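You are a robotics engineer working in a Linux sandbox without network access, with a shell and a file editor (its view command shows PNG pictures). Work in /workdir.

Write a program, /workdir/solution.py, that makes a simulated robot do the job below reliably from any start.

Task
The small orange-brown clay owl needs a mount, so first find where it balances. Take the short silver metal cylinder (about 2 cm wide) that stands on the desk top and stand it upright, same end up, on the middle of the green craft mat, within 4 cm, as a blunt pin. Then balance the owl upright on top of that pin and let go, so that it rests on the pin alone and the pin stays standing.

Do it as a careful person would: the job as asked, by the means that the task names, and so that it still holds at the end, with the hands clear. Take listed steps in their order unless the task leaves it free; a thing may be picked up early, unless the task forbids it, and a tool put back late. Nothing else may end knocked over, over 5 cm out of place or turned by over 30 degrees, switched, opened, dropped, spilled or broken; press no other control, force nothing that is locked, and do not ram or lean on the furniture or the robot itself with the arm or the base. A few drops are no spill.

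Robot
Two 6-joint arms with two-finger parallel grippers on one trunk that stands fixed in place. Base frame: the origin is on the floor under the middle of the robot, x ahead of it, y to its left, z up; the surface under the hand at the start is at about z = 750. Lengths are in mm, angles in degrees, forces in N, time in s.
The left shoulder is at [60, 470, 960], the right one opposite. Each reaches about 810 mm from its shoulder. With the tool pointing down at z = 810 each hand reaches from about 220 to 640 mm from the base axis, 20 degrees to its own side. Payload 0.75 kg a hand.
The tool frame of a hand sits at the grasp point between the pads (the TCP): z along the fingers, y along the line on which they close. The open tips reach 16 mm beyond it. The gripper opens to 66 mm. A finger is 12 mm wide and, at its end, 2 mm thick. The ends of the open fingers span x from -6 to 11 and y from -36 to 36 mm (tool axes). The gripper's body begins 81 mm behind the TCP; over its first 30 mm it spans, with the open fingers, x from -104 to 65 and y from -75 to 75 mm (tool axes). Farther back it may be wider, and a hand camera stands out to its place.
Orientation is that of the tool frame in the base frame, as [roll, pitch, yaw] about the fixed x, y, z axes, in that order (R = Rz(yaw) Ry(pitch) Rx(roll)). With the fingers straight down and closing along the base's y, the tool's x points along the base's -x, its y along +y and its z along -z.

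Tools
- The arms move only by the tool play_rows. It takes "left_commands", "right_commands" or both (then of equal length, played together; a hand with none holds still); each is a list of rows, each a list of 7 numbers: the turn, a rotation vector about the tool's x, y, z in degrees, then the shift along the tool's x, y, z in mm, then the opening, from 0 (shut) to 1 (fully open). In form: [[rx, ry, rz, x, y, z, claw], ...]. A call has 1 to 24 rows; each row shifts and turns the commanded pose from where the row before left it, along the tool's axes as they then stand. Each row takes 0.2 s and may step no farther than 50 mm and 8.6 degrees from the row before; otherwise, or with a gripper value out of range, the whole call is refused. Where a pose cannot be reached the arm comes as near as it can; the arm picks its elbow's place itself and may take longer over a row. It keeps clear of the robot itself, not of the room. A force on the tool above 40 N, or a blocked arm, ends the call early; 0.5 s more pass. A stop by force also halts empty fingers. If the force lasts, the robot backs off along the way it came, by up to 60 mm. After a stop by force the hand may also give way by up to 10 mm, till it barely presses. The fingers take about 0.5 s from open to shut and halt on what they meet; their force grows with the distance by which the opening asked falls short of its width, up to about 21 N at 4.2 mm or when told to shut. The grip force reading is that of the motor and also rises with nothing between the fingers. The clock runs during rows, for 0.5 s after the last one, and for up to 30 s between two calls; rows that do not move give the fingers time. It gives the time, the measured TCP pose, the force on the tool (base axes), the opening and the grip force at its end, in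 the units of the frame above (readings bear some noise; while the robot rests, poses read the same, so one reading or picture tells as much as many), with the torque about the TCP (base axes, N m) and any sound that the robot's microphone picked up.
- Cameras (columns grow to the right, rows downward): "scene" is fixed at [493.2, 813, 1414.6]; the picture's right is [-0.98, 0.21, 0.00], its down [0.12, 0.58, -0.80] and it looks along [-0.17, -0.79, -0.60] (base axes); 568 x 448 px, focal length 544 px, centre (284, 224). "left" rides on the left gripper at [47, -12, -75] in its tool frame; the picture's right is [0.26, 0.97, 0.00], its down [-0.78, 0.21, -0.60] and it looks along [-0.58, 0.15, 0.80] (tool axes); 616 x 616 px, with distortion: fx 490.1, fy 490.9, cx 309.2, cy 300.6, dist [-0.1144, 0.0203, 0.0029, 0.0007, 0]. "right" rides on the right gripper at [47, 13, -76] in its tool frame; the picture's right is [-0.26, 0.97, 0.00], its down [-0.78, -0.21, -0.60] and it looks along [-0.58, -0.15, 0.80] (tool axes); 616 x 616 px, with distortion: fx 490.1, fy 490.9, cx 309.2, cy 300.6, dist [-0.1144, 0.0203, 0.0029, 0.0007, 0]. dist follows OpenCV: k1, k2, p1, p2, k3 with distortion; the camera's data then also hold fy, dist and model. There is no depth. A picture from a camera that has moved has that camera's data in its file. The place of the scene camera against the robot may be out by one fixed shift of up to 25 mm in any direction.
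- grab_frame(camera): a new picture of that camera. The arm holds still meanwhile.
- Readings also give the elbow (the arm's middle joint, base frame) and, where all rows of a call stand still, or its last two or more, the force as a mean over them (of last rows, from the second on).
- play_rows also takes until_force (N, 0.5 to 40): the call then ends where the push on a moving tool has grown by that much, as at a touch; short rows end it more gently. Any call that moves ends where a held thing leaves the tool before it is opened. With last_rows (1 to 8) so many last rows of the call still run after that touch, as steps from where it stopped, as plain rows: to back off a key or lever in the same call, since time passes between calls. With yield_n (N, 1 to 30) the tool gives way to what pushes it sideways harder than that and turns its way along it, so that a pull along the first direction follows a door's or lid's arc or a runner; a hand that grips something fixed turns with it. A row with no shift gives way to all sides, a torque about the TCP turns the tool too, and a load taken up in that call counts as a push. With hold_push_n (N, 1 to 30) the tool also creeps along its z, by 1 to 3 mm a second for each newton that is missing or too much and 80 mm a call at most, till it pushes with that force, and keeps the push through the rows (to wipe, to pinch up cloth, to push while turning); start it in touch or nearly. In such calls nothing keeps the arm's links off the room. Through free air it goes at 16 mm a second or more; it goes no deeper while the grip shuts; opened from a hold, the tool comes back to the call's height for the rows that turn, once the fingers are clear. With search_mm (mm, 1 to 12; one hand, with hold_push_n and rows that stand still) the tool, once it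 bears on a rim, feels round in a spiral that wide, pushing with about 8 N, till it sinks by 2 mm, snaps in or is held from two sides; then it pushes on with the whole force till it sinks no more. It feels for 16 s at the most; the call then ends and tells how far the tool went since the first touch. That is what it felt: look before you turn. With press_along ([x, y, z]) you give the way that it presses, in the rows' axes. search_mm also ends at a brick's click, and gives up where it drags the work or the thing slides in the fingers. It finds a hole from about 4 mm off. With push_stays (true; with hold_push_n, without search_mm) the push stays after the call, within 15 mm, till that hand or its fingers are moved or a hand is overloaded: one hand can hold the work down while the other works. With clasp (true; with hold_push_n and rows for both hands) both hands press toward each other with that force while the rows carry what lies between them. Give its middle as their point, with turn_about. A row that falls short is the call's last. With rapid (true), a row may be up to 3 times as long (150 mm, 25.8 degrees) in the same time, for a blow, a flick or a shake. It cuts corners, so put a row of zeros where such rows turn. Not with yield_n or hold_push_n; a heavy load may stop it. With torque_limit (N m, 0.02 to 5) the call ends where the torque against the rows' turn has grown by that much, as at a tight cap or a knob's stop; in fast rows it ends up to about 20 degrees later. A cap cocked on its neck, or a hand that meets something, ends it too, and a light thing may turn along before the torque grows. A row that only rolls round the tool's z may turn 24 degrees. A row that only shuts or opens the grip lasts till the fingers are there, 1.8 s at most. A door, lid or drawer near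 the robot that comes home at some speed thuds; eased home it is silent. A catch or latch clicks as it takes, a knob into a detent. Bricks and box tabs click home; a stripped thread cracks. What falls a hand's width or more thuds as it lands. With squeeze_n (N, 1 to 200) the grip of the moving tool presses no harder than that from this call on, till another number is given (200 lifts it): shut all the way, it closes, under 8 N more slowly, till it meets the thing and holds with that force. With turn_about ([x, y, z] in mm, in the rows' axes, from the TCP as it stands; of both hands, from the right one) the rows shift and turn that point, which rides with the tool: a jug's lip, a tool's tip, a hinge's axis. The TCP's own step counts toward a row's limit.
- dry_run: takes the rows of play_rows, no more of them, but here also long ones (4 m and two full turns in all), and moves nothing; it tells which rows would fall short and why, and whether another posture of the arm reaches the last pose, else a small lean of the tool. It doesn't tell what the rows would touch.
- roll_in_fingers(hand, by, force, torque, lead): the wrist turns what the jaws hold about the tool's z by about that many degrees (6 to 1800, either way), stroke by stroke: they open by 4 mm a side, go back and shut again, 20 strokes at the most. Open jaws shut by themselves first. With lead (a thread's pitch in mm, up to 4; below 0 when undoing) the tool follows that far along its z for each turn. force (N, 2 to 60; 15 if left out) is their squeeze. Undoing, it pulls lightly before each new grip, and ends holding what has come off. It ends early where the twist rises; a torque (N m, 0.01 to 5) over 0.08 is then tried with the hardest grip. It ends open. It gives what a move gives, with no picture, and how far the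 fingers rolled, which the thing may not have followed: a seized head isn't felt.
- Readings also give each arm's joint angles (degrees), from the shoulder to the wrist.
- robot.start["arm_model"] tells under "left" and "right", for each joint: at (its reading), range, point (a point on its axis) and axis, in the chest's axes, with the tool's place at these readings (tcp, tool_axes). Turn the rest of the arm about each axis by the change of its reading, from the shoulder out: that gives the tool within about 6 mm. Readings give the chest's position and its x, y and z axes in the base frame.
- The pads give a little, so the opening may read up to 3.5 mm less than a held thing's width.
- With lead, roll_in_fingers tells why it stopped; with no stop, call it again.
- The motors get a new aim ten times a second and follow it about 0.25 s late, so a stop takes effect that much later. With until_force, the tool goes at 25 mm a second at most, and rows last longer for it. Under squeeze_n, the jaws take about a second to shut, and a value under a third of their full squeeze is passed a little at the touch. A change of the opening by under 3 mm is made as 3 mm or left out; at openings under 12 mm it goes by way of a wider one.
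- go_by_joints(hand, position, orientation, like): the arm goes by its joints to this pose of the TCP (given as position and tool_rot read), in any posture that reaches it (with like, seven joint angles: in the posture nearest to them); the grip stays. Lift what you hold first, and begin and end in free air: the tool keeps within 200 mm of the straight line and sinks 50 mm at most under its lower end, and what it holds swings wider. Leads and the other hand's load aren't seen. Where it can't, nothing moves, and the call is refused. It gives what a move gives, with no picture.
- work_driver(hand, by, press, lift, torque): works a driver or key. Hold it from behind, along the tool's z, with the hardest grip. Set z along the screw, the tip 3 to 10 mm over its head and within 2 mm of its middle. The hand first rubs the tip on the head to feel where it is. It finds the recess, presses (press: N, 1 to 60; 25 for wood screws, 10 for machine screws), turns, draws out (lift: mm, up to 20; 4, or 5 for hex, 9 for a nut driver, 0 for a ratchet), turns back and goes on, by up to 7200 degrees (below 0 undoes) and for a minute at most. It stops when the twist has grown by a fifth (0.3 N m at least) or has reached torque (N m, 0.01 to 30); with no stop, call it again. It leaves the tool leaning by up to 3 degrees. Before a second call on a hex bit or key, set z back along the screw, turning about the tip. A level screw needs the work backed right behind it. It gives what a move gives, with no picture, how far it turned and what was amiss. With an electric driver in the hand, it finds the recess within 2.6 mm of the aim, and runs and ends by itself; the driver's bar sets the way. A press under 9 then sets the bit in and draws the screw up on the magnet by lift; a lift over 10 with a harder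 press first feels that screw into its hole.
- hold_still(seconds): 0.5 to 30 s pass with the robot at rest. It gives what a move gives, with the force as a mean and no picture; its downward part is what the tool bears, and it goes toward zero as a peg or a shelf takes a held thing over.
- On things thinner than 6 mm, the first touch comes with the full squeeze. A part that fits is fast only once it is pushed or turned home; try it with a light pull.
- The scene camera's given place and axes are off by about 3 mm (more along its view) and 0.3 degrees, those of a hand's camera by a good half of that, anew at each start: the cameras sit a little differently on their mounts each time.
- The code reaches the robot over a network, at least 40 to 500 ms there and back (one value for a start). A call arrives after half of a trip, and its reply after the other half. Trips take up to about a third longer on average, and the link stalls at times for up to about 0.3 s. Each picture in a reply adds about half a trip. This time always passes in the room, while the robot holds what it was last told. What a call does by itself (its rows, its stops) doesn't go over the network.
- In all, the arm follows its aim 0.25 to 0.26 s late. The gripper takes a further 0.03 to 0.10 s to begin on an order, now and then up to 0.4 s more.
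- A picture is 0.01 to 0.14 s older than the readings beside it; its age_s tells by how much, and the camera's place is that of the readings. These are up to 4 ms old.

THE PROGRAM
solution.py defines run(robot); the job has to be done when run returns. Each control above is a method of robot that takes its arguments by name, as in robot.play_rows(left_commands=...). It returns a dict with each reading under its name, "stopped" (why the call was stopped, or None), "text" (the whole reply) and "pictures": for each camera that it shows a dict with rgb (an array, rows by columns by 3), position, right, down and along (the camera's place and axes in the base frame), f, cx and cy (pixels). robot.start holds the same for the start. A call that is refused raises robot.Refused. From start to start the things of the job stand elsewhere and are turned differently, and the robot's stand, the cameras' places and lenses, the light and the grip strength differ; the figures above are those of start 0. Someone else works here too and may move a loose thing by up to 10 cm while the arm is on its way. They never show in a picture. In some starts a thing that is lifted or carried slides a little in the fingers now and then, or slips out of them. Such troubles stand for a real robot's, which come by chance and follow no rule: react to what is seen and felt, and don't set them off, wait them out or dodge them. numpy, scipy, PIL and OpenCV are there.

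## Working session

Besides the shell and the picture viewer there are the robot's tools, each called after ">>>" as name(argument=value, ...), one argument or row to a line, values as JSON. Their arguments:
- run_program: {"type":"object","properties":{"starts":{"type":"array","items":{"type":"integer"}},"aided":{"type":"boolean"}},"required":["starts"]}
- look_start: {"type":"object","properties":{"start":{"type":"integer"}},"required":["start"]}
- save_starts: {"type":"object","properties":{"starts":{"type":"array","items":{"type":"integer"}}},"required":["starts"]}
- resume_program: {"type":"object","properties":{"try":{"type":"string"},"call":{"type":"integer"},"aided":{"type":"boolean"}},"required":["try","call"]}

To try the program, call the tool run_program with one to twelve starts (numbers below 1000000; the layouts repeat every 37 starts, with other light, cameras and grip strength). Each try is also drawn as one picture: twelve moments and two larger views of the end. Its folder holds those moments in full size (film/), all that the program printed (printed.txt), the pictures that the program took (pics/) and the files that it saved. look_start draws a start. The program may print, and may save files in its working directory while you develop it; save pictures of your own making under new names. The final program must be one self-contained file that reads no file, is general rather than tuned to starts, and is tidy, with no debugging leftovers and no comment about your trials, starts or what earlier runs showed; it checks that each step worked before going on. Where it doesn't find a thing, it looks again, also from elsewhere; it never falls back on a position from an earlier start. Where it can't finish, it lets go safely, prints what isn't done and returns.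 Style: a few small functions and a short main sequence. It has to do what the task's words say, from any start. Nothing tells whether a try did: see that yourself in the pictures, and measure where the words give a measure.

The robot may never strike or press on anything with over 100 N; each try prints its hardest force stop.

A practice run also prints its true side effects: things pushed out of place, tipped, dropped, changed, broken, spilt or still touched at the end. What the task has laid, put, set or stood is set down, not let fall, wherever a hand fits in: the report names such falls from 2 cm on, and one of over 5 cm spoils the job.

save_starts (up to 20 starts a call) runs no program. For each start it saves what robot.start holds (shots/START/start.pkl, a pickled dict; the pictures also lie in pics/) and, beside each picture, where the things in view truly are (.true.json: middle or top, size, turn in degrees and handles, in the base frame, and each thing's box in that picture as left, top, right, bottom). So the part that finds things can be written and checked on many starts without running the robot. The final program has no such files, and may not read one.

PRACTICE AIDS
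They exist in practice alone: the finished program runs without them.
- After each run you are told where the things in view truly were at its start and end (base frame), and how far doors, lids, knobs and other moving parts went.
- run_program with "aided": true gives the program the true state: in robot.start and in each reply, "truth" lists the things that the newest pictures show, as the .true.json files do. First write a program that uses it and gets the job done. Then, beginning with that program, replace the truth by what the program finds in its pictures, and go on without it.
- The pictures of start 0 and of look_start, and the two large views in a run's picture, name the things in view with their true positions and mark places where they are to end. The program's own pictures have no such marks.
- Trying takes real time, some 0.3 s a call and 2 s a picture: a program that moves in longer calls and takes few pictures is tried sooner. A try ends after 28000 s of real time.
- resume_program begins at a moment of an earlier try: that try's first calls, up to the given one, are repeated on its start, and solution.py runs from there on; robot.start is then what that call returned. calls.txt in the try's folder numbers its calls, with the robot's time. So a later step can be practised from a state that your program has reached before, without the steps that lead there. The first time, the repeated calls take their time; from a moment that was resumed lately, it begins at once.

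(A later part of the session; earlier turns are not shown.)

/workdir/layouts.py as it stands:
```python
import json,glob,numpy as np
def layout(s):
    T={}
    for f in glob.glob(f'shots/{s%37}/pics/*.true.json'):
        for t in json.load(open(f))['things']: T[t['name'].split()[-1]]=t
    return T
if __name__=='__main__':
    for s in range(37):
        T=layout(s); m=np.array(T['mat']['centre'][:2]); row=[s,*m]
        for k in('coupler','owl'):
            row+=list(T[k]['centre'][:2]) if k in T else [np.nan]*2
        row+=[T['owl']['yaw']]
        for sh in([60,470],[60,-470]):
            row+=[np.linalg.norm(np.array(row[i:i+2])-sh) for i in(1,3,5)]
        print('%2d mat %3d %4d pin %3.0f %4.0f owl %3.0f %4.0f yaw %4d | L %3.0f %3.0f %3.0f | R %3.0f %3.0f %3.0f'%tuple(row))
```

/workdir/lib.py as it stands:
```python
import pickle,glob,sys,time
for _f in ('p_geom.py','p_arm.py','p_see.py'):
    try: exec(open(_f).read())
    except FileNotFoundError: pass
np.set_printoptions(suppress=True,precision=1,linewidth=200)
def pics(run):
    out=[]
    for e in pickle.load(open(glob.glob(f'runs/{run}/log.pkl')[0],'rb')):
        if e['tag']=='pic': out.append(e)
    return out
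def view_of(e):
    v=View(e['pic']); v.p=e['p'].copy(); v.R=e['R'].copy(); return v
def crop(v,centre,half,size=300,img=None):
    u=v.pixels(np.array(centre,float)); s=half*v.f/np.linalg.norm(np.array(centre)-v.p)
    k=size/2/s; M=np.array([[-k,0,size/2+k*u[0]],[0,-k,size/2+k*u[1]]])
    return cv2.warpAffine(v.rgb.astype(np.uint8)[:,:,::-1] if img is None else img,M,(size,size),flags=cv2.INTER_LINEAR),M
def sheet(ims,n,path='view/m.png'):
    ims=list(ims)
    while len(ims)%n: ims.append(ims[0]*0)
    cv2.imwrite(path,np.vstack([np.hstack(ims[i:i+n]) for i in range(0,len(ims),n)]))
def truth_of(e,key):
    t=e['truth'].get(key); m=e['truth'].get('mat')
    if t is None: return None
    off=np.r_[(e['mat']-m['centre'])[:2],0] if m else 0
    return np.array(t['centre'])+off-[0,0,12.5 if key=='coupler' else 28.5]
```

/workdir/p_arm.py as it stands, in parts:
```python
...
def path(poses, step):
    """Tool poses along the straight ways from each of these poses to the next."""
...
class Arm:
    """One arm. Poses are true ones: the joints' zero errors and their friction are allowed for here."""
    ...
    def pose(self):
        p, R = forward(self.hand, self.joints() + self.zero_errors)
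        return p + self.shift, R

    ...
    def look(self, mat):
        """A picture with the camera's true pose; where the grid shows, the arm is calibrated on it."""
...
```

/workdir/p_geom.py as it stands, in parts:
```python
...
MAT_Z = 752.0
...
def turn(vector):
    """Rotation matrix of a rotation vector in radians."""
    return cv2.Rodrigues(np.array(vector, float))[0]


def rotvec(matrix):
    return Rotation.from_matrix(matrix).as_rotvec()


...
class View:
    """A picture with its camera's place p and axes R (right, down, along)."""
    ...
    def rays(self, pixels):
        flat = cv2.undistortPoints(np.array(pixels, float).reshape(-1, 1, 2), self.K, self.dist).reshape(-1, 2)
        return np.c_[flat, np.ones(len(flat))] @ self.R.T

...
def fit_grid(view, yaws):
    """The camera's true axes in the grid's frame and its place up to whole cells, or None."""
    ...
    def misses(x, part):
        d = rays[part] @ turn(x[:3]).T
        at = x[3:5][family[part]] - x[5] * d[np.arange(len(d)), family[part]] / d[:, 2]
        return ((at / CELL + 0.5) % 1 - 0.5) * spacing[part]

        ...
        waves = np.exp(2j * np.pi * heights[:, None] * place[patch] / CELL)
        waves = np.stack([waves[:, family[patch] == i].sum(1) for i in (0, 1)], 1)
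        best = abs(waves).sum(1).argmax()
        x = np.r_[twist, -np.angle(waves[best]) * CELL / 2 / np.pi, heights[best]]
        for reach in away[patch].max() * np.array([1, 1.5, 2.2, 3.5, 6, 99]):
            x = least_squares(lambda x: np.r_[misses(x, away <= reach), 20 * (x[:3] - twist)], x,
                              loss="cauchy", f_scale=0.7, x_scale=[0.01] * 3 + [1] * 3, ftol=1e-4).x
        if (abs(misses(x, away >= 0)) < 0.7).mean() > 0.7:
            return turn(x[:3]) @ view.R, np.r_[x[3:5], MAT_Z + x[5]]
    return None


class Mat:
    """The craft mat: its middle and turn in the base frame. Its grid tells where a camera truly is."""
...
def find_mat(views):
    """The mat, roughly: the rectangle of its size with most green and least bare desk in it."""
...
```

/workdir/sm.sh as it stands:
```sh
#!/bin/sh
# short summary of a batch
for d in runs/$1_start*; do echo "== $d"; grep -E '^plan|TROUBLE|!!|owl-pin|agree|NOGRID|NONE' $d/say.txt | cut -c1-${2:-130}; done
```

View /workdir/runs/025_start30/pics/024_scene.png

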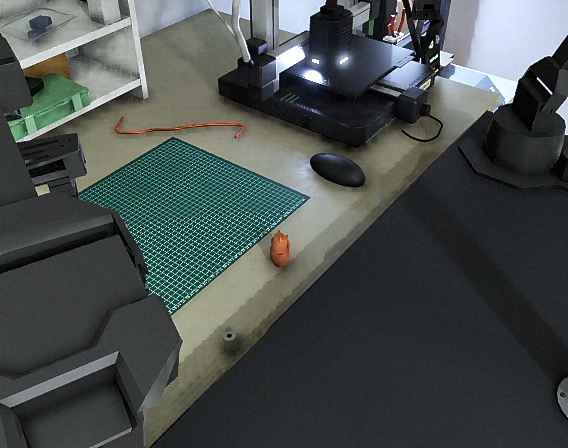

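View /workdir/runs/025_start30/pics/003_scene.png

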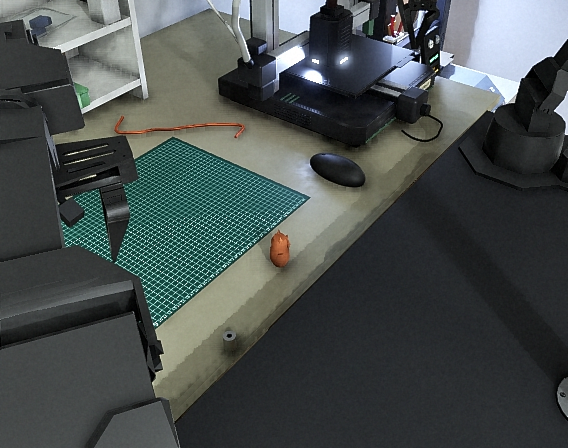

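```bash
cd /workdir && cat t_mat.py; cat t_col.py; sh sm.sh 025
```

```text
from lib import *
from layouts import layout
for s in range(40):
    st=pickle.load(open(f'shots/{s}/start.pkl','rb')); T=layout(s); t=time.time()
    out=[]
    for cams in(['scene'],['scene','left','right']):
        try:
            m=find_mat([View(st['pictures'][c]) for c in cams]); out.append((m.middle[:2]-T['mat']['centre'][:2],m.yaw))
        except Trouble: out.append(None)
    print(s,out,'%.1f'%(time.time()-t))
from lib import *
np.set_printoptions(precision=2)
seen=set()
for d in sorted(glob.glob('runs/0[0-2]*_start*'))[::-1]:
    st=d.split('_')[1]
    if st in seen: continue
    try: P=pics(d[5:])
    except Exception: continue
    if len(P)<2 or 'mat' not in P[0] or 'truth' not in P[0]: continue
    seen.add(st)
    for e in P[:2]:
        v=view_of(e); o=truth_of(e,'owl')
        if o is None: continue
        im=cv2.GaussianBlur(v.rgb,(0,0),0.8)+4
        def col(pts):
            u=v.pixels(pts); u=u[v.inside(u)].astype(int); c=im[u[:,1],u[:,0]]; return c
        c=col(o+np.random.uniform([-6,-6,10],[6,6,50],(200,3))); m=col(e['mat']+[-146,318,5]+np.random.uniform([-20,-20,0],[20,20,5],(200,3)))
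        dk=np.median(im[v.desk>0],0)
        print(d[5:],e['h'][0],'desk r/g %.2f g/b %.2f'%(dk[0]/dk[1],dk[1]/dk[2]),'owl r/g',np.percentile(c[:,0]/c[:,1],[5,50,95]),'g/b',np.percentile(c[:,1]/c[:,2],[5,50]),'mount',len(m) and (np.percentile(m[:,0]/m[:,1],[5,50]),np.percentile(m[:,1]/m[:,2],[50,95])))
e=pics('023_start13')[34]; im=cv2.GaussianBlur(e['pic']['rgb'].astype(float),(0,0),0.8)+4
print([im[y,x] for x,y in ((150,240),(100,270),(190,290),(210,420),(205,260),(300,450))])
== runs/025_start22
plan 4.0 left tilt 22 heading -130 -64 via [0. 0. 0.]
plan 3.9 left tilt 22 heading -150 -64 via [0. 0. 0.]
look 18 l NOGRID [-0.8 -0.2 -0.2  2.3 -0.3 -0.8] [-1.7 -2.5 -0.3] {'coupler': ([487.0, 70.0, 764.0], 0), 'owl': ([257.0, -23.0, 78
TROUBLE the owl has slid in the fingers
plan 4.4 left tilt 22 heading -140 -64 via [0. 0. 0.]
look 24 l NOGRID [-0.5 -0.1 -0.1  2.4 -0.3 -0.7] [-3.7 -3.6 -0.4] {'coupler': ([487.0, 70.0, 764.0], 0), 'owl': ([255.0, -26.0, 79
look 25 l NOGRID [-0.5 -0.1 -0.1  2.4 -0.3 -0.7] [-3.7 -3.6 -0.4] {'coupler': ([487.0, 70.0, 764.0], 0), 'owl': ([256.0, -25.0, 79
  agree [6.8 5.5] others 4.7
  owl-pin [-23.5  52.9 -10.1] lean [-0.2 -1.1] | true [-23.  53. -10.] 1
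  owl-pin [-25.1  52.5  12.6] lean [ 0.3 -1.2] | true [-25.  52.  13.] 0
  owl-pin [-1.4 -0.  10.4] lean [ 0.6 -1.2] | true [-1.  0. 11.] 1
  owl-pin [-0.8 -0.2  4.4] lean [ 0.8 -1.6] | true [0. 0. 5.] 1
  owl-pin [ 0.2 -0.8  0.1] lean [ 0.7 -1.2] | true [ 1. -1.  0.] 1
== runs/025_start25
plan 9.5 right tilt 40 heading 100 60 via [0. 0. 0.]
plan 8.0 right tilt 40 heading 140 60 via [0. 0. 0.]
look 14 r NOGRID [-0.4 -0.1 -0.1  2.4  0.7  1.7] [ 3.6 -3.  -0.5] {'coupler': ([588.0, -30.0, 764.0], 0), 'owl': ([317.0, -183.0, 
look 15 r NOGRID [-0.4 -0.1 -0.1  2.4  0.7  1.7] [ 3.6 -3.  -0.5] {'coupler': ([588.0, -30.0, 764.0], 0), 'owl': ([317.0, -183.0, 
look 16 r NOGRID [-0.4 -0.1 -0.1  2.4  0.7  1.7] [ 3.6 -3.  -0.5] {'coupler': ([588.0, -30.0, 764.0], 0), 'owl': ([317.0, -183.0, 
look 17 r NOGRID [-0.4 -0.1 -0.1  2.4  0.7  1.7] [ 3.6 -3.  -0.5] {'coupler': ([588.0, -30.0, 764.0], 0), 'owl': ([314.0, -183.0, 
look 18 r NOGRID [-0.4 -0.1 -0.1  2.4  0.7  1.7] [ 3.6 -3.  -0.5] {'coupler': ([588.0, -30.0, 764.0], 0), 'owl': ([315.0, -184.0, 
look 19 r NOGRID [-0.4 -0.1 -0.1  2.4  0.7  1.7] [ 3.6 -3.  -0.5] {'coupler': ([588.0, -30.0, 764.0], 0), 'owl': ([344.0, -172.0, 
  agree [7.6 6.6] others 5.5
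  owl-pin [-30.8 -52.5  -7.2] lean [ 1.5 -0.4] | true [-29. -52.  -7.] 2
  owl-pin [-33.8 -52.7  13.8] lean [ 2.3 -0.4] | true [-32. -53.  14.] 2
  owl-pin [-1.4 -0.4 11.2] lean [0.3 0.7] | true [-1.  0. 12.] 0
  owl-pin [1.3 0.8 5.6] lean [0.  0.5] | true [2. 1. 6.] 0
  owl-pin [ 1.5 -0.7  0.2] lean [-0.1  1. ] | true [2. 0. 1.] 1
== runs/025_start26
plan 76.8 left tilt 40 heading -140 -56 via [70.  0.  0.]
plan 4.6 left tilt 22 heading -130 -68 via [0. 0. 0.]
look 5 l NOGRID [ 0.2 -0.  -0.  -0.7 -0.4 -3.7] [-0.4  4.8  2.2] {'coupler': ([313.0, 130.0, 782.0], 0), 'owl': ([331.0, -6.0, 778
look 6 l NOGRID [ 0.2 -0.  -0.  -0.7 -0.4 -3.7] [-0.4  4.8  2.2] {'coupler': ([310.0, 133.0, 778.0], 1), 'owl': ([331.0, -6.0, 778
plan 8.1 right tilt 31 heading 100 60 via [ 40. -70.   0.]
plan 4.8 right tilt 22 heading 100 40 via [0. 0. 0.]
  agree [6.4 5.9] others 5.0
  owl-pin [-41.6 -38.3  -6. ] lean [ 0.2 -1.1] | true [-41. -39.  -6.] 2
  owl-pin [-42.2 -38.8  14.1] lean [ 0.8 -1.3] | true [-42. -39.  15.] 2
  owl-pin [-0.8 -0.  10.6] lean [ 0.1 -1.5] | true [ 0. -1. 11.] 2
  owl-pin [1.2 1.5 5.6] lean [ 0.2 -1.7] | true [2. 1. 6.] 2
  owl-pin [0.9 0.2 0. ] lean [ 0.5 -1.3] | true [1. 0. 1.] 2
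== runs/025_start27
plan 6.0 left tilt 31 heading -130 -48 via [0. 0. 0.]
look 4 l NOGRID [ 0.2 -0.  -0.   0.1  0.1 -2.2] [-0.   0.3  0. ] {'coupler': ([348.0, 146.0, 762.0], 0), 'owl': ([376.0, -64.0, 77
look 5 l NOGRID [ 0.2 -0.  -0.   0.1  0.1 -2.2] [-0.   0.3  0. ] {'coupler': ([348.0, 146.0, 783.0], 0), 'owl': ([376.0, -64.0, 77
look 6 l NOGRID [ 0.2 -0.  -0.   0.1  0.1 -2.2] [-0.   0.3  0. ] {'coupler': ([348.0, 146.0, 781.0], 0), 'owl': ([376.0, -64.0, 77
plan 5.9 left tilt 31 heading -100 -48 via [0. 0. 0.]
  agree [7.  6.5] others 5.0
  owl-pin [-37.6  48.2  -9.9] lean [ 0.3 -2. ] | true [-37.  47. -10.] 1
  owl-pin [-36.8  48.2  14.4] lean [-0.4 -1.7] | true [-37.  47.  15.] 1
  owl-pin [-1.3 -0.  12.4] lean [ 0.4 -1.9] | true [-1. -1. 13.] 1
  owl-pin [ 0.5 -0.3  3.8] lean [-1.  -1.5] | true [ 0. -1.  5.] 1
  owl-pin [ 1.2 -0.   0.1] lean [-1.4 -1.2] | true [ 1. -1.  1.] 1
== runs/025_start28
plan 3.7 right tilt 22 heading 90 59 via [0. 0. 0.]
look 4 r NOGRID [ 0.9 -0.  -0.  -2.1 -2.3  0.7] [-5.4 -0.2 -0.6] {'coupler': ([297.0, 108.0, 762.0], 0), 'owl': ([272.0, -181.0, 7
plan 4.1 right tilt 22 heading 140 49 via [0. 0. 0.]
TROUBLE the owl is not where it was
plan 4.4 right tilt 22 heading 120 49 via [0. 0. 0.]
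  agree [5.7 4.9] others 4.1
  owl-pin [-39.6 -46.1  -7.7] lean [2.1 1.1] | true [-39. -45.  -7.] 0
  owl-pin [-40.1 -46.8  13.1] lean [2.  1.2] | true [-40. -46.  14.] 0
  owl-pin [-1.4 -0.5 10. ] lean [-1.8 -0.8] | true [-2.  0. 10.] 2
  owl-pin [-1.7 -0.5  3. ] lean [-1.3 -0.5] | true [-2.  0.  4.] 1
  owl-pin [-0.1  0.6  0.2] lean [-1.6 -0.6] | true [-1.  0.  1.] 2
== runs/025_start29
plan 5.1 left tilt 31 heading -130 -64 via [0. 0. 0.]
TROUBLE the cylinder is not where it was
plan 6.2 left tilt 31 heading -150 -64 via [0. 0. 0.]
look 7 l NOGRID [-0.2 -0.2 -0.2 -0.9 -0.5 -4.6] [0.3 4.6 3.1] {'coupler': ([254.0, 194.0, 762.0], 0), 'owl': ([272.0, -230.0, 778.
look 8 l NOGRID [-0.2 -0.2 -0.2 -0.9 -0.5 -4.6] [0.3 4.6 3.1] {'coupler': ([254.0, 194.0, 762.0], 0), 'owl': ([272.0, -230.0, 778.
look 9 l NOGRID [-0.2 -0.2 -0.2 -0.9 -0.5 -4.6] [0.3 4.6 3.1] {'coupler': ([254.0, 194.0, 762.0], 0), 'owl': ([272.0, -230.0, 778.
look 10 l NOGRID [-0.2 -0.2 -0.2 -0.9 -0.5 -4.6] [0.3 4.6 3.1] {'coupler': ([268.0, 200.0, 782.0], 1), 'owl': ([272.0, -230.0, 778
look 11 l NOGRID [-0.2 -0.2 -0.2 -0.9 -0.5 -4.6] [0.3 4.6 3.1] {'coupler': ([266.0, 201.0, 782.0], 1), 'owl': ([272.0, -230.0, 778
look 12 l NOGRID [-0.2 -0.2 -0.2 -0.9 -0.5 -4.6] [0.3 4.6 3.1] {'coupler': ([301.0, 188.0, 782.0], 1), 'owl': ([272.0, -230.0, 778
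plan 10.8 right tilt 40 heading 130 65 via [0. 0. 0.]
look 23 r NOGRID [-0.3 -0.  -0.   0.6  0.1  2. ] [ 2.6  1.2 -0.3] {'coupler': ([531.0, 32.0, 764.0], 0), 'owl': ([272.0, -230.0, 7
look 24 r NOGRID [-0.3 -0.  -0.   0.6  0.1  2. ] [ 2.6  1.2 -0.3] {'coupler': ([531.0, 32.0, 764.0], 0), 'owl': ([272.0, -230.0, 7
look 25 r NOGRID [-0.3 -0.  -0.   0.6  0.1  2. ] [ 2.6  1.2 -0.3] {'coupler': ([531.0, 32.0, 764.0], 0), 'owl': ([270.0, -232.0, 7
look 26 r NOGRID [-0.3 -0.  -0.   0.6  0.1  2. ] [ 2.6  1.2 -0.3] {'coupler': ([531.0, 32.0, 764.0], 0), 'owl': ([269.0, -231.0, 7
  agree [7.5 6.2] others 5.1
  owl-pin [-23.7 -52.3  -8.3] lean [-0.3 -0.5] | true [-24. -52.  -8.] 1
  owl-pin [-24.5 -52.3  14.8] lean [-0.  -0.3] | true [-25. -52.  15.] 1
  owl-pin [-1.9 -1.3 11.5] lean [ 0.  -0.1] | true [-2. -1. 12.] 0
  owl-pin [-0.6 -0.1  3.8] lean [ 0.2 -0.1] | true [-1.  0.  4.] 0
  owl-pin [ 0.6 -0.   0.1] lean [-0.   0.1] | true [0. 0. 0.] 0
== runs/025_start30
plan 5.2 left tilt 31 heading -140 -63 via [0. 0. 0.]
TROUBLE the cylinder is not where it was
TROUBLE the mat was not found
TROUBLE the mat was not found
TROUBLE the mat was not found
TROUBLE the mat was not found
TROUBLE the mat was not found
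TROUBLE the mat was not found
TROUBLE the mat was not found
TROUBLE the mat was not found
TROUBLE the mat was not found
TROUBLE the mat was not found
TROUBLE the mat was not found
TROUBLE the mat was not found
TROUBLE the mat was not found
TROUBLE the mat was not found
TROUBLE the mat was not found
TROUBLE the mat was not found
TROUBLE the mat was not found
TROUBLE the mat was not found
TROUBLE the mat was not found
TROUBLE the mat was not found
TROUBLE the mat was not found
TROUBLE the mat was not found
TROUBLE the mat was not found
== runs/025_start31
plan 5.7 left tilt 31 heading -140 -64 via [0. 0. 0.]
look 2 l NOGRID [ 0.1  0.   0.   0.4  0.2 -2.3] [ 1.5 -1.   2.9] {'coupler': ([255.0, 199.0, 762.0], 0), 'owl': ([263.0, -195.0, 7
look 3 l NOGRID [ 0.1  0.   0.   0.4  0.2 -2.3] [ 1.5 -1.   2.9] {'coupler': ([255.0, 199.0, 762.0], 0), 'owl': ([263.0, -195.0, 7
look 4 l NOGRID [ 0.1  0.   0.   0.4  0.2 -2.3] [ 1.5 -1.   2.9] {'coupler': ([255.0, 199.0, 762.0], 0), 'owl': ([263.0, -195.0, 7
look 5 l NOGRID [ 0.1  0.   0.   0.4  0.2 -2.3] [ 1.5 -1.   2.9] {'coupler': ([252.0, 199.0, 781.0], 1), 'owl': ([263.0, -195.0, 7
look 6 l NOGRID [ 0.1  0.   0.   0.4  0.2 -2.3] [ 1.5 -1.   2.9] {'coupler': ([253.0, 199.0, 782.0], 0), 'owl': ([263.0, -195.0, 7
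look 7 l NOGRID [ 0.1  0.   0.   0.4  0.2 -2.3] [ 1.5 -1.   2.9] {'coupler': ([287.0, 180.0, 781.0], 0), 'owl': ([263.0, -195.0, 7
plan 8.7 right tilt 40 heading 140 65 via [0. 0. 0.]
look 16 r NOGRID [-0.  -0.  -0.  -2.1 -1.9  0.8] [-10.4   6.9  -1.1] {'coupler': ([537.0, 20.0, 764.0], 0), 'owl': ([263.0, -195.0
look 17 r NOGRID [-0.  -0.  -0.  -2.1 -1.9  0.8] [-10.4   6.9  -1.1] {'coupler': ([537.0, 20.0, 764.0], 0), 'owl': ([263.0, -195.0
look 18 r NOGRID [-0.  -0.  -0.  -2.1 -1.9  0.8] [-10.4   6.9  -1.1] {'coupler': ([537.0, 20.0, 764.0], 0), 'owl': ([263.0, -195.0
look 19 r NOGRID [-0.  -0.  -0.  -2.1 -1.9  0.8] [-10.4   6.9  -1.1] {'coupler': ([537.0, 20.0, 764.0], 0), 'owl': ([263.0, -196.0
look 20 r NOGRID [-0.  -0.  -0.  -2.1 -1.9  0.8] [-10.4   6.9  -1.1] {'coupler': ([537.0, 20.0, 764.0], 0), 'owl': ([263.0, -196.0
look 21 r NOGRID [-0.  -0.  -0.  -2.1 -1.9  0.8] [-10.4   6.9  -1.1] {'coupler': ([537.0, 20.0, 764.0], 0), 'owl': ([298.0, -172.0
  agree [7.2 6.4] others 5.1
  owl-pin [-19.4 -54.4  -8.4] lean [ 2.5 -0.1] | true [-18. -55.  -8.] 2
  owl-pin [-22.7 -54.9  12.7] lean [ 3.  -0.1] | true [-21. -55.  13.] 2
  owl-pin [-1.8  0.5 12.5] lean [-0.2 -0.5] | true [-1.  0. 13.] 1
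  owl-pin [-1.4 -0.1  3.2] lean [-0.3 -0.3] | true [-1.  0.  4.] 1
  owl-pin [0.  0.7 0.3] lean [-0.6 -0.3] | true [0. 1. 1.] 1
```

```bash
cd /workdir && cat > t_s30.py <<'E'
from lib import *
import json
from PIL import Image
def load(path):
    d=json.load(open(path[:-4]+'.json')); d['rgb']=np.array(Image.open(path).convert('RGB')); return d
ims=[]
for n in('003','024'):
    d=load(f'runs/025_start30/pics/{n}_scene.png'); print(d.keys())
    v=View(d); im=v.rgb.astype(np.uint8)[:,:,::-1].copy(); im[v.mat>0]=(0,255,0); im[v.desk>0]//=2; im[v.desk>0]+=np.uint8([0,0,100]); ims.append(cv2.resize(im,(616,616)))
P=pics('025_start30')
for e in P[2:4]:
    v=View(e['pic']); im=v.rgb.astype(np.uint8)[:,:,::-1].copy(); ims.append(im.copy()); im[v.mat>0]//=2; im[v.mat>0]+=np.uint8([100,0,100]); ims.append(im)
sheet(ims,2)
E
python3 t_s30.py
```

```text
dict_keys(['position', 'right', 'down', 'along', 'f', 'cx', 'cy', 'age_s', 'rgb'])
dict_keys(['position', 'right', 'down', 'along', 'f', 'cx', 'cy', 'age_s', 'rgb'])
```

View /workdir/view/m.png

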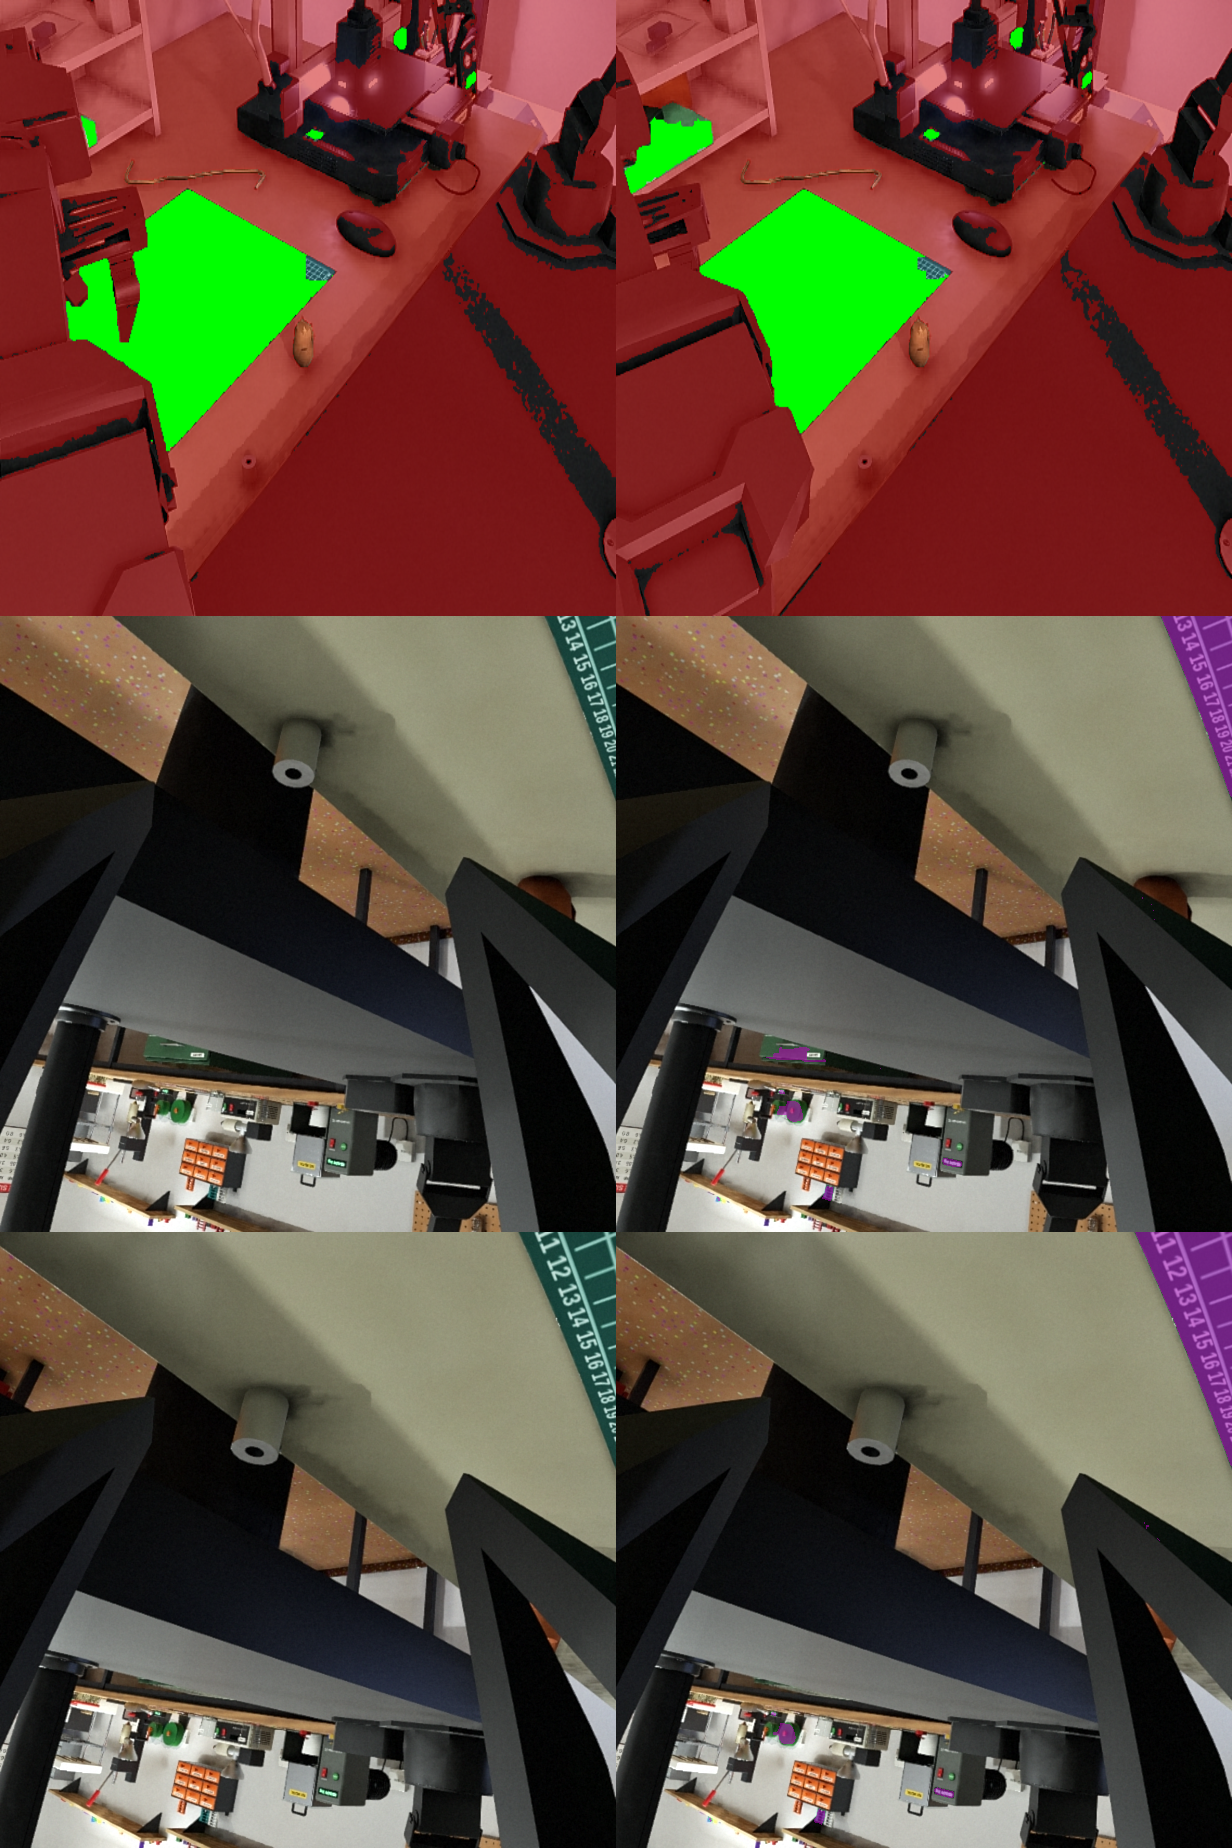

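```bash
cd /workdir && cat > t_fix.py <<'E'
from lib import *
from multiprocessing import Pool
import re
src=open('p_geom.py').read()
src=src.replace("            return turn(x[:3]) @ view.R, np.r_[x[3:5], MAT_Z + x[5]]","            fit_grid.info=(len(rays),np.bincount(family,minlength=2).min(),(abs(misses(x, away >= 0)) < 0.7).mean(),np.degrees(np.sqrt(np.linalg.eigvalsh(np.cov(rays.T))[1:])),np.ptp(np.percentile(place[family==0],[5,95]))*height,np.ptp(np.percentile(place[family==1],[5,95]))*height)\n            return turn(x[:3]) @ view.R, np.r_[x[3:5], MAT_Z + x[5]]")
exec(src); exec(open('p_arm.py').read())
class R_: pass
def job(d):
    P=pics(d[5:]); r=R_(); r.start=P[0]['reading']; arms={h:Arm(r,h) for h in('left','right')}; out=[]
    for i,e in enumerate(P):
        a=arms[e['h']]; a.reading=e['reading']; r.grab_frame=lambda camera:{'pictures':{camera:e['pic']}}
        yaw=None
        mat=Mat(e['mat'],YAW[d]); p0,R0=a.pose(); n=len(a.fixes); fit_grid.info=None
        v=a.look(mat); p1,R1=a.pose()
        if fit_grid.info: 
            out.append((d[5:],i,e['h'][0],n,*fit_grid.info,p1-p0,np.degrees(np.linalg.norm(rotvec(a.fixes[-1][1]@R0.T))),v.p[2]-752, v.mat.mean()))
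    return out
import json
from PIL import Image
def load(path):
    d=json.load(open(path[:-4]+'.json')); d['rgb']=np.array(Image.open(path).convert('RGB')); return d
D=sorted(glob.glob('runs/02[345]_start*'))
YAW={d:find_mat([View(load(sorted(glob.glob(d+'/pics/*_scene.png'))[1]))]).yaw for d in D}
print(YAW)
with Pool(8) as p: res=sum(p.map(job,D),[])
pickle.dump(res,open('fixstats.pkl','wb'))
for r in res:
    if r[4]<1200 or (r[3]>0 and (r[-3]>1.2 or np.linalg.norm(r[-4])>7)):
        print(r[0],r[1],r[2],'nfix',r[3],'N',r[4],r[5],'in %.2f'%r[6],'spread',r[7],'span %.0f %.0f'%(r[8],r[9]),'dp',r[10],'dR %.1f h %.0f mat %.2f'%r[11:])
print(len(res))
E
nproc; time python3 t_fix.py
```

```text
2
{'runs/023_start11': 0, 'runs/023_start13': 0, 'runs/023_start15': 0, 'runs/023_start17': 0, 'runs/023_start4': 0, 'runs/023_start8': 0, 'runs/024_start18': 0, 'runs/024_start19': 0, 'runs/024_start20': 0, 'runs/024_start21': 0, 'runs/024_start23': 0, 'runs/024_start24': 0, 'runs/025_start22': 0, 'runs/025_start25': 0, 'runs/025_start26': 0, 'runs/025_start27': 0, 'runs/025_start28': 0, 'runs/025_start29': 0, 'runs/025_start30': 2, 'runs/025_start31': 0}
023_start11 2 l nfix 1 N 1105 448 in 0.87 spread [2.1 6.8] span 29 134 dp [ 0.  -0.3 -1.5] dR 0.2 h 152 mat 0.05
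023_start11 22 l nfix 8 N 902 449 in 0.82 spread [2.8 4.8] span 62 81 dp [ 0.2 -0.  -0. ] dR 0.1 h 93 mat 0.05
023_start11 23 l nfix 8 N 190 90 in 0.80 spread [1.2 2.6] span 29 38 dp [-0.3  0.4  0.3] dR 0.1 h 60 mat 0.01
023_start11 24 l nfix 8 N 154 70 in 0.80 spread [0.7 3.3] span 40 43 dp [-0.1  0.1  0.1] dR 0.2 h 65 mat 0.01
023_start11 25 l nfix 8 N 680 317 in 0.80 spread [2.  5.4] span 55 71 dp [ 0.4 -0.4 -0.3] dR 0.1 h 65 mat 0.04
023_start13 7 l nfix 4 N 828 376 in 0.81 spread [2.3 5.3] span 25 77 dp [-2.9 -0.9  2.3] dR 0.5 h 182 mat 0.05
023_start13 25 l nfix 8 N 609 263 in 0.79 spread [1.4 7.8] span 18 116 dp [0.5 0.2 0.7] dR 0.4 h 119 mat 0.05
023_start13 29 l nfix 8 N 335 132 in 0.77 spread [1.6 4.5] span 26 51 dp [ 0.  -0.2 -0.4] dR 0.1 h 89 mat 0.03
023_start15 4 l nfix 3 N 1037 514 in 0.74 spread [2.8 8.5] span 16 97 dp [-0.9  0.4 -1.3] dR 1.5 h 73 mat 0.08
023_start15 26 r nfix 5 N 912 442 in 0.82 spread [1.8 9.4] span 15 110 dp [ 0.2 -0.5  0.5] dR 0.9 h 92 mat 0.07
023_start17 3 l nfix 2 N 1036 485 in 0.83 spread [3.  6.4] span 25 59 dp [ 0.1 -0.7 -0.1] dR 0.2 h 119 mat 0.07
023_start17 37 l nfix 8 N 914 358 in 0.73 spread [3.3 7.3] span 16 41 dp [-1.8 -1.3 -0.2] dR 0.2 h 91 mat 0.09
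023_start17 50 r nfix 8 N 225 97 in 0.75 spread [1.8 3. ] span 14 30 dp [-0.5 -0.1 -2.7] dR 1.3 h 174 mat 0.02
023_start17 55 r nfix 8 N 497 184 in 0.70 spread [3.4 5.7] span 15 40 dp [-2.3  0.1  2.1] dR 0.2 h 95 mat 0.05
023_start4 4 l nfix 3 N 1118 498 in 0.77 spread [3.1 8.1] span 14 58 dp [ 0.2 -0.3 -0.6] dR 0.2 h 84 mat 0.10
023_start4 20 l nfix 8 N 1009 401 in 0.81 spread [3.7 5.8] span 46 32 dp [-0.2  0.5 -0.1] dR 0.1 h 72 mat 0.06
023_start8 16 l nfix 8 N 701 321 in 0.77 spread [3.1 3.4] span 51 41 dp [ 0.5 -0.1  0.3] dR 0.1 h 93 mat 0.04
023_start8 18 l nfix 8 N 399 197 in 0.78 spread [2.3 2.6] span 43 36 dp [ 0.6 -0.2  0.1] dR 0.1 h 65 mat 0.02
023_start8 19 l nfix 8 N 798 394 in 0.79 spread [3.3 4. ] span 64 47 dp [-0.5  0.1  0.2] dR 0.0 h 66 mat 0.05
024_start18 2 r nfix 1 N 797 302 in 0.84 spread [1.7 6.5] span 15 102 dp [ 1.  -0.9 -0.8] dR 0.6 h 176 mat 0.05
024_start19 18 l nfix 8 N 632 293 in 0.84 spread [2.9 3.5] span 53 45 dp [ 0.2 -0.  -0.2] dR 0.1 h 106 mat 0.04
024_start19 24 l nfix 8 N 620 295 in 0.84 spread [3.  3.4] span 52 41 dp [ 0.4  0.1 -0.1] dR 0.1 h 106 mat 0.03
024_start19 28 l nfix 8 N 1128 496 in 0.83 spread [4.1 5. ] span 53 43 dp [-0.4 -0.5 -0.1] dR 0.1 h 79 mat 0.06
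024_start19 33 l nfix 8 N 839 409 in 0.79 spread [6.  8.9] span 105 75 dp [ 0.1 -0.  -0.2] dR 0.1 h 85 mat 0.05
024_start19 34 l nfix 8 N 884 371 in 0.83 spread [3.7 4.4] span 47 27 dp [-0.2 -0.6  0.1] dR 0.1 h 90 mat 0.05
024_start20 2 l nfix 1 N 934 457 in 0.90 spread [2.7 5.4] span 34 80 dp [-5.   0.  -0.1] dR 0.3 h 180 mat 0.05
024_start20 3 l nfix 2 N 1087 491 in 0.85 spread [3.2 6.6] span 24 64 dp [0.1 0.2 0.4] dR 0.1 h 119 mat 0.08
024_start20 7 l nfix 4 N 846 393 in 0.86 spread [2.6 4.9] span 34 69 dp [-4.1  0.3 -0.5] dR 0.1 h 179 mat 0.05
024_start20 8 l nfix 5 N 891 389 in 0.83 spread [3. 6.] span 25 60 dp [-0.4 -0.2  0.3] dR 0.1 h 119 mat 0.06
024_start20 23 l nfix 8 N 887 401 in 0.93 spread [2.7 4.3] span 41 36 dp [-2.1  0.3 -0.4] dR 0.2 h 177 mat 0.05
024_start20 24 l nfix 8 N 844 417 in 0.87 spread [3.1 4.4] span 23 35 dp [-0.4  0.1 -0.2] dR 0.2 h 117 mat 0.06
024_start20 28 l nfix 8 N 732 334 in 0.73 spread [2.3 7.2] span 13 55 dp [-0.5  0.1 -1.4] dR 1.3 h 91 mat 0.06
024_start21 3 r nfix 2 N 1182 498 in 0.84 spread [2.  8.3] span 14 113 dp [0.4 0.4 0.3] dR 0.4 h 106 mat 0.07
024_start21 20 r nfix 8 N 1032 349 in 0.82 spread [3.9 6.1] span 49 30 dp [0.  0.3 0.1] dR 0.1 h 76 mat 0.07
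024_start23 16 l nfix 8 N 525 262 in 0.85 spread [2.4 3.2] span 48 42 dp [ 0.2 -0.4  0.1] dR 0.1 h 95 mat 0.03
024_start23 17 l nfix 8 N 195 89 in 0.78 spread [1.7 1.7] span 23 22 dp [ 1.  -1.4  0. ] dR 0.2 h 61 mat 0.01
024_start23 22 l nfix 8 N 579 283 in 0.85 spread [2.5 3.3] span 51 49 dp [ 0.4 -0.5 -0. ] dR 0.1 h 94 mat 0.03
024_start23 23 l nfix 8 N 214 105 in 0.78 spread [1.7 1.9] span 24 22 dp [ 0.6 -0.4 -0.1] dR 0.2 h 59 mat 0.01
024_start23 25 l nfix 8 N 701 311 in 0.87 spread [2.6 4.3] span 50 44 dp [-0.6  0.   0.3] dR 0.0 h 68 mat 0.04
024_start23 30 l nfix 8 N 443 195 in 0.82 spread [2.9 6.6] span 32 68 dp [ 0.2 -0.6 -0.1] dR 0.0 h 73 mat 0.03
024_start23 31 l nfix 8 N 1030 468 in 0.87 spread [3.9 4.5] span 59 34 dp [ 0.1 -0.1  0.3] dR 0.1 h 81 mat 0.06
024_start23 32 l nfix 8 N 992 440 in 0.85 spread [3.8 4.5] span 60 33 dp [ 0.2 -0.  -0.1] dR 0.1 h 80 mat 0.05
024_start24 15 r nfix 8 N 1152 463 in 0.93 spread [2.7 7.1] span 27 85 dp [ 0.2 -0.4  0.2] dR 0.1 h 104 mat 0.06
024_start24 25 r nfix 8 N 1197 556 in 0.83 spread [2.2 9.1] span 14 120 dp [0.4 0.  0.4] dR 0.4 h 77 mat 0.09
025_start27 19 l nfix 8 N 1059 433 in 0.80 spread [4.6 9.4] span 33 146 dp [-0.  -0.1 -0.2] dR 0.1 h 72 mat 0.08
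025_start27 20 l nfix 8 N 687 255 in 0.79 spread [2.7 5.3] span 24 41 dp [0.  0.4 0.2] dR 0.2 h 80 mat 0.05
025_start27 21 l nfix 8 N 726 287 in 0.81 spread [2.8 5.3] span 33 42 dp [-0.  -0.1 -0.4] dR 0.1 h 81 mat 0.05
025_start28 3 r nfix 2 N 1160 533 in 0.84 spread [3.9 7.5] span 55 104 dp [-0.1 -0.1  0.1] dR 0.3 h 117 mat 0.07
025_start28 5 r nfix 3 N 827 392 in 0.82 spread [3.2 4.5] span 47 51 dp [ 0.  -0.   0.1] dR 0.1 h 97 mat 0.05
025_start28 6 r nfix 4 N 748 345 in 0.79 spread [3.  4.4] span 49 53 dp [-0.5  0.2 -0.1] dR 0.1 h 91 mat 0.05
025_start28 17 r nfix 8 N 960 467 in 0.86 spread [2.2 7.8] span 13 79 dp [0.4 0.  0.1] dR 0.1 h 118 mat 0.07
025_start29 22 r nfix 3 N 1147 539 in 0.90 spread [1.6 7.8] span 35 172 dp [1.2 1.  0.6] dR 0.5 h 158 mat 0.06
025_start29 27 r nfix 4 N 417 152 in 0.81 spread [1.4 3.5] span 18 60 dp [-0.1  0.  -0.9] dR 0.3 h 64 mat 0.02
025_start29 47 l nfix 8 N 2620 969 in 0.96 spread [ 7.9 11.8] span 232 253 dp [ 6.1 -0.6  3.4] dR 0.5 h 327 mat 0.19
025_start30 2 l nfix 1 N 227 101 in 0.71 spread [1.  3.3] span 5 56 dp [-17.2  -2.3 -19.5] dR 12.7 h 156 mat 0.02
025_start30 3 l nfix 2 N 390 195 in 0.71 spread [1.4 4.8] span 14 86 dp [ 7.8 -0.2  5.4] dR 10.0 h 121 mat 0.03
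895
real	1m31.309s
user	2m48.494s
sys	0m9.123s
```

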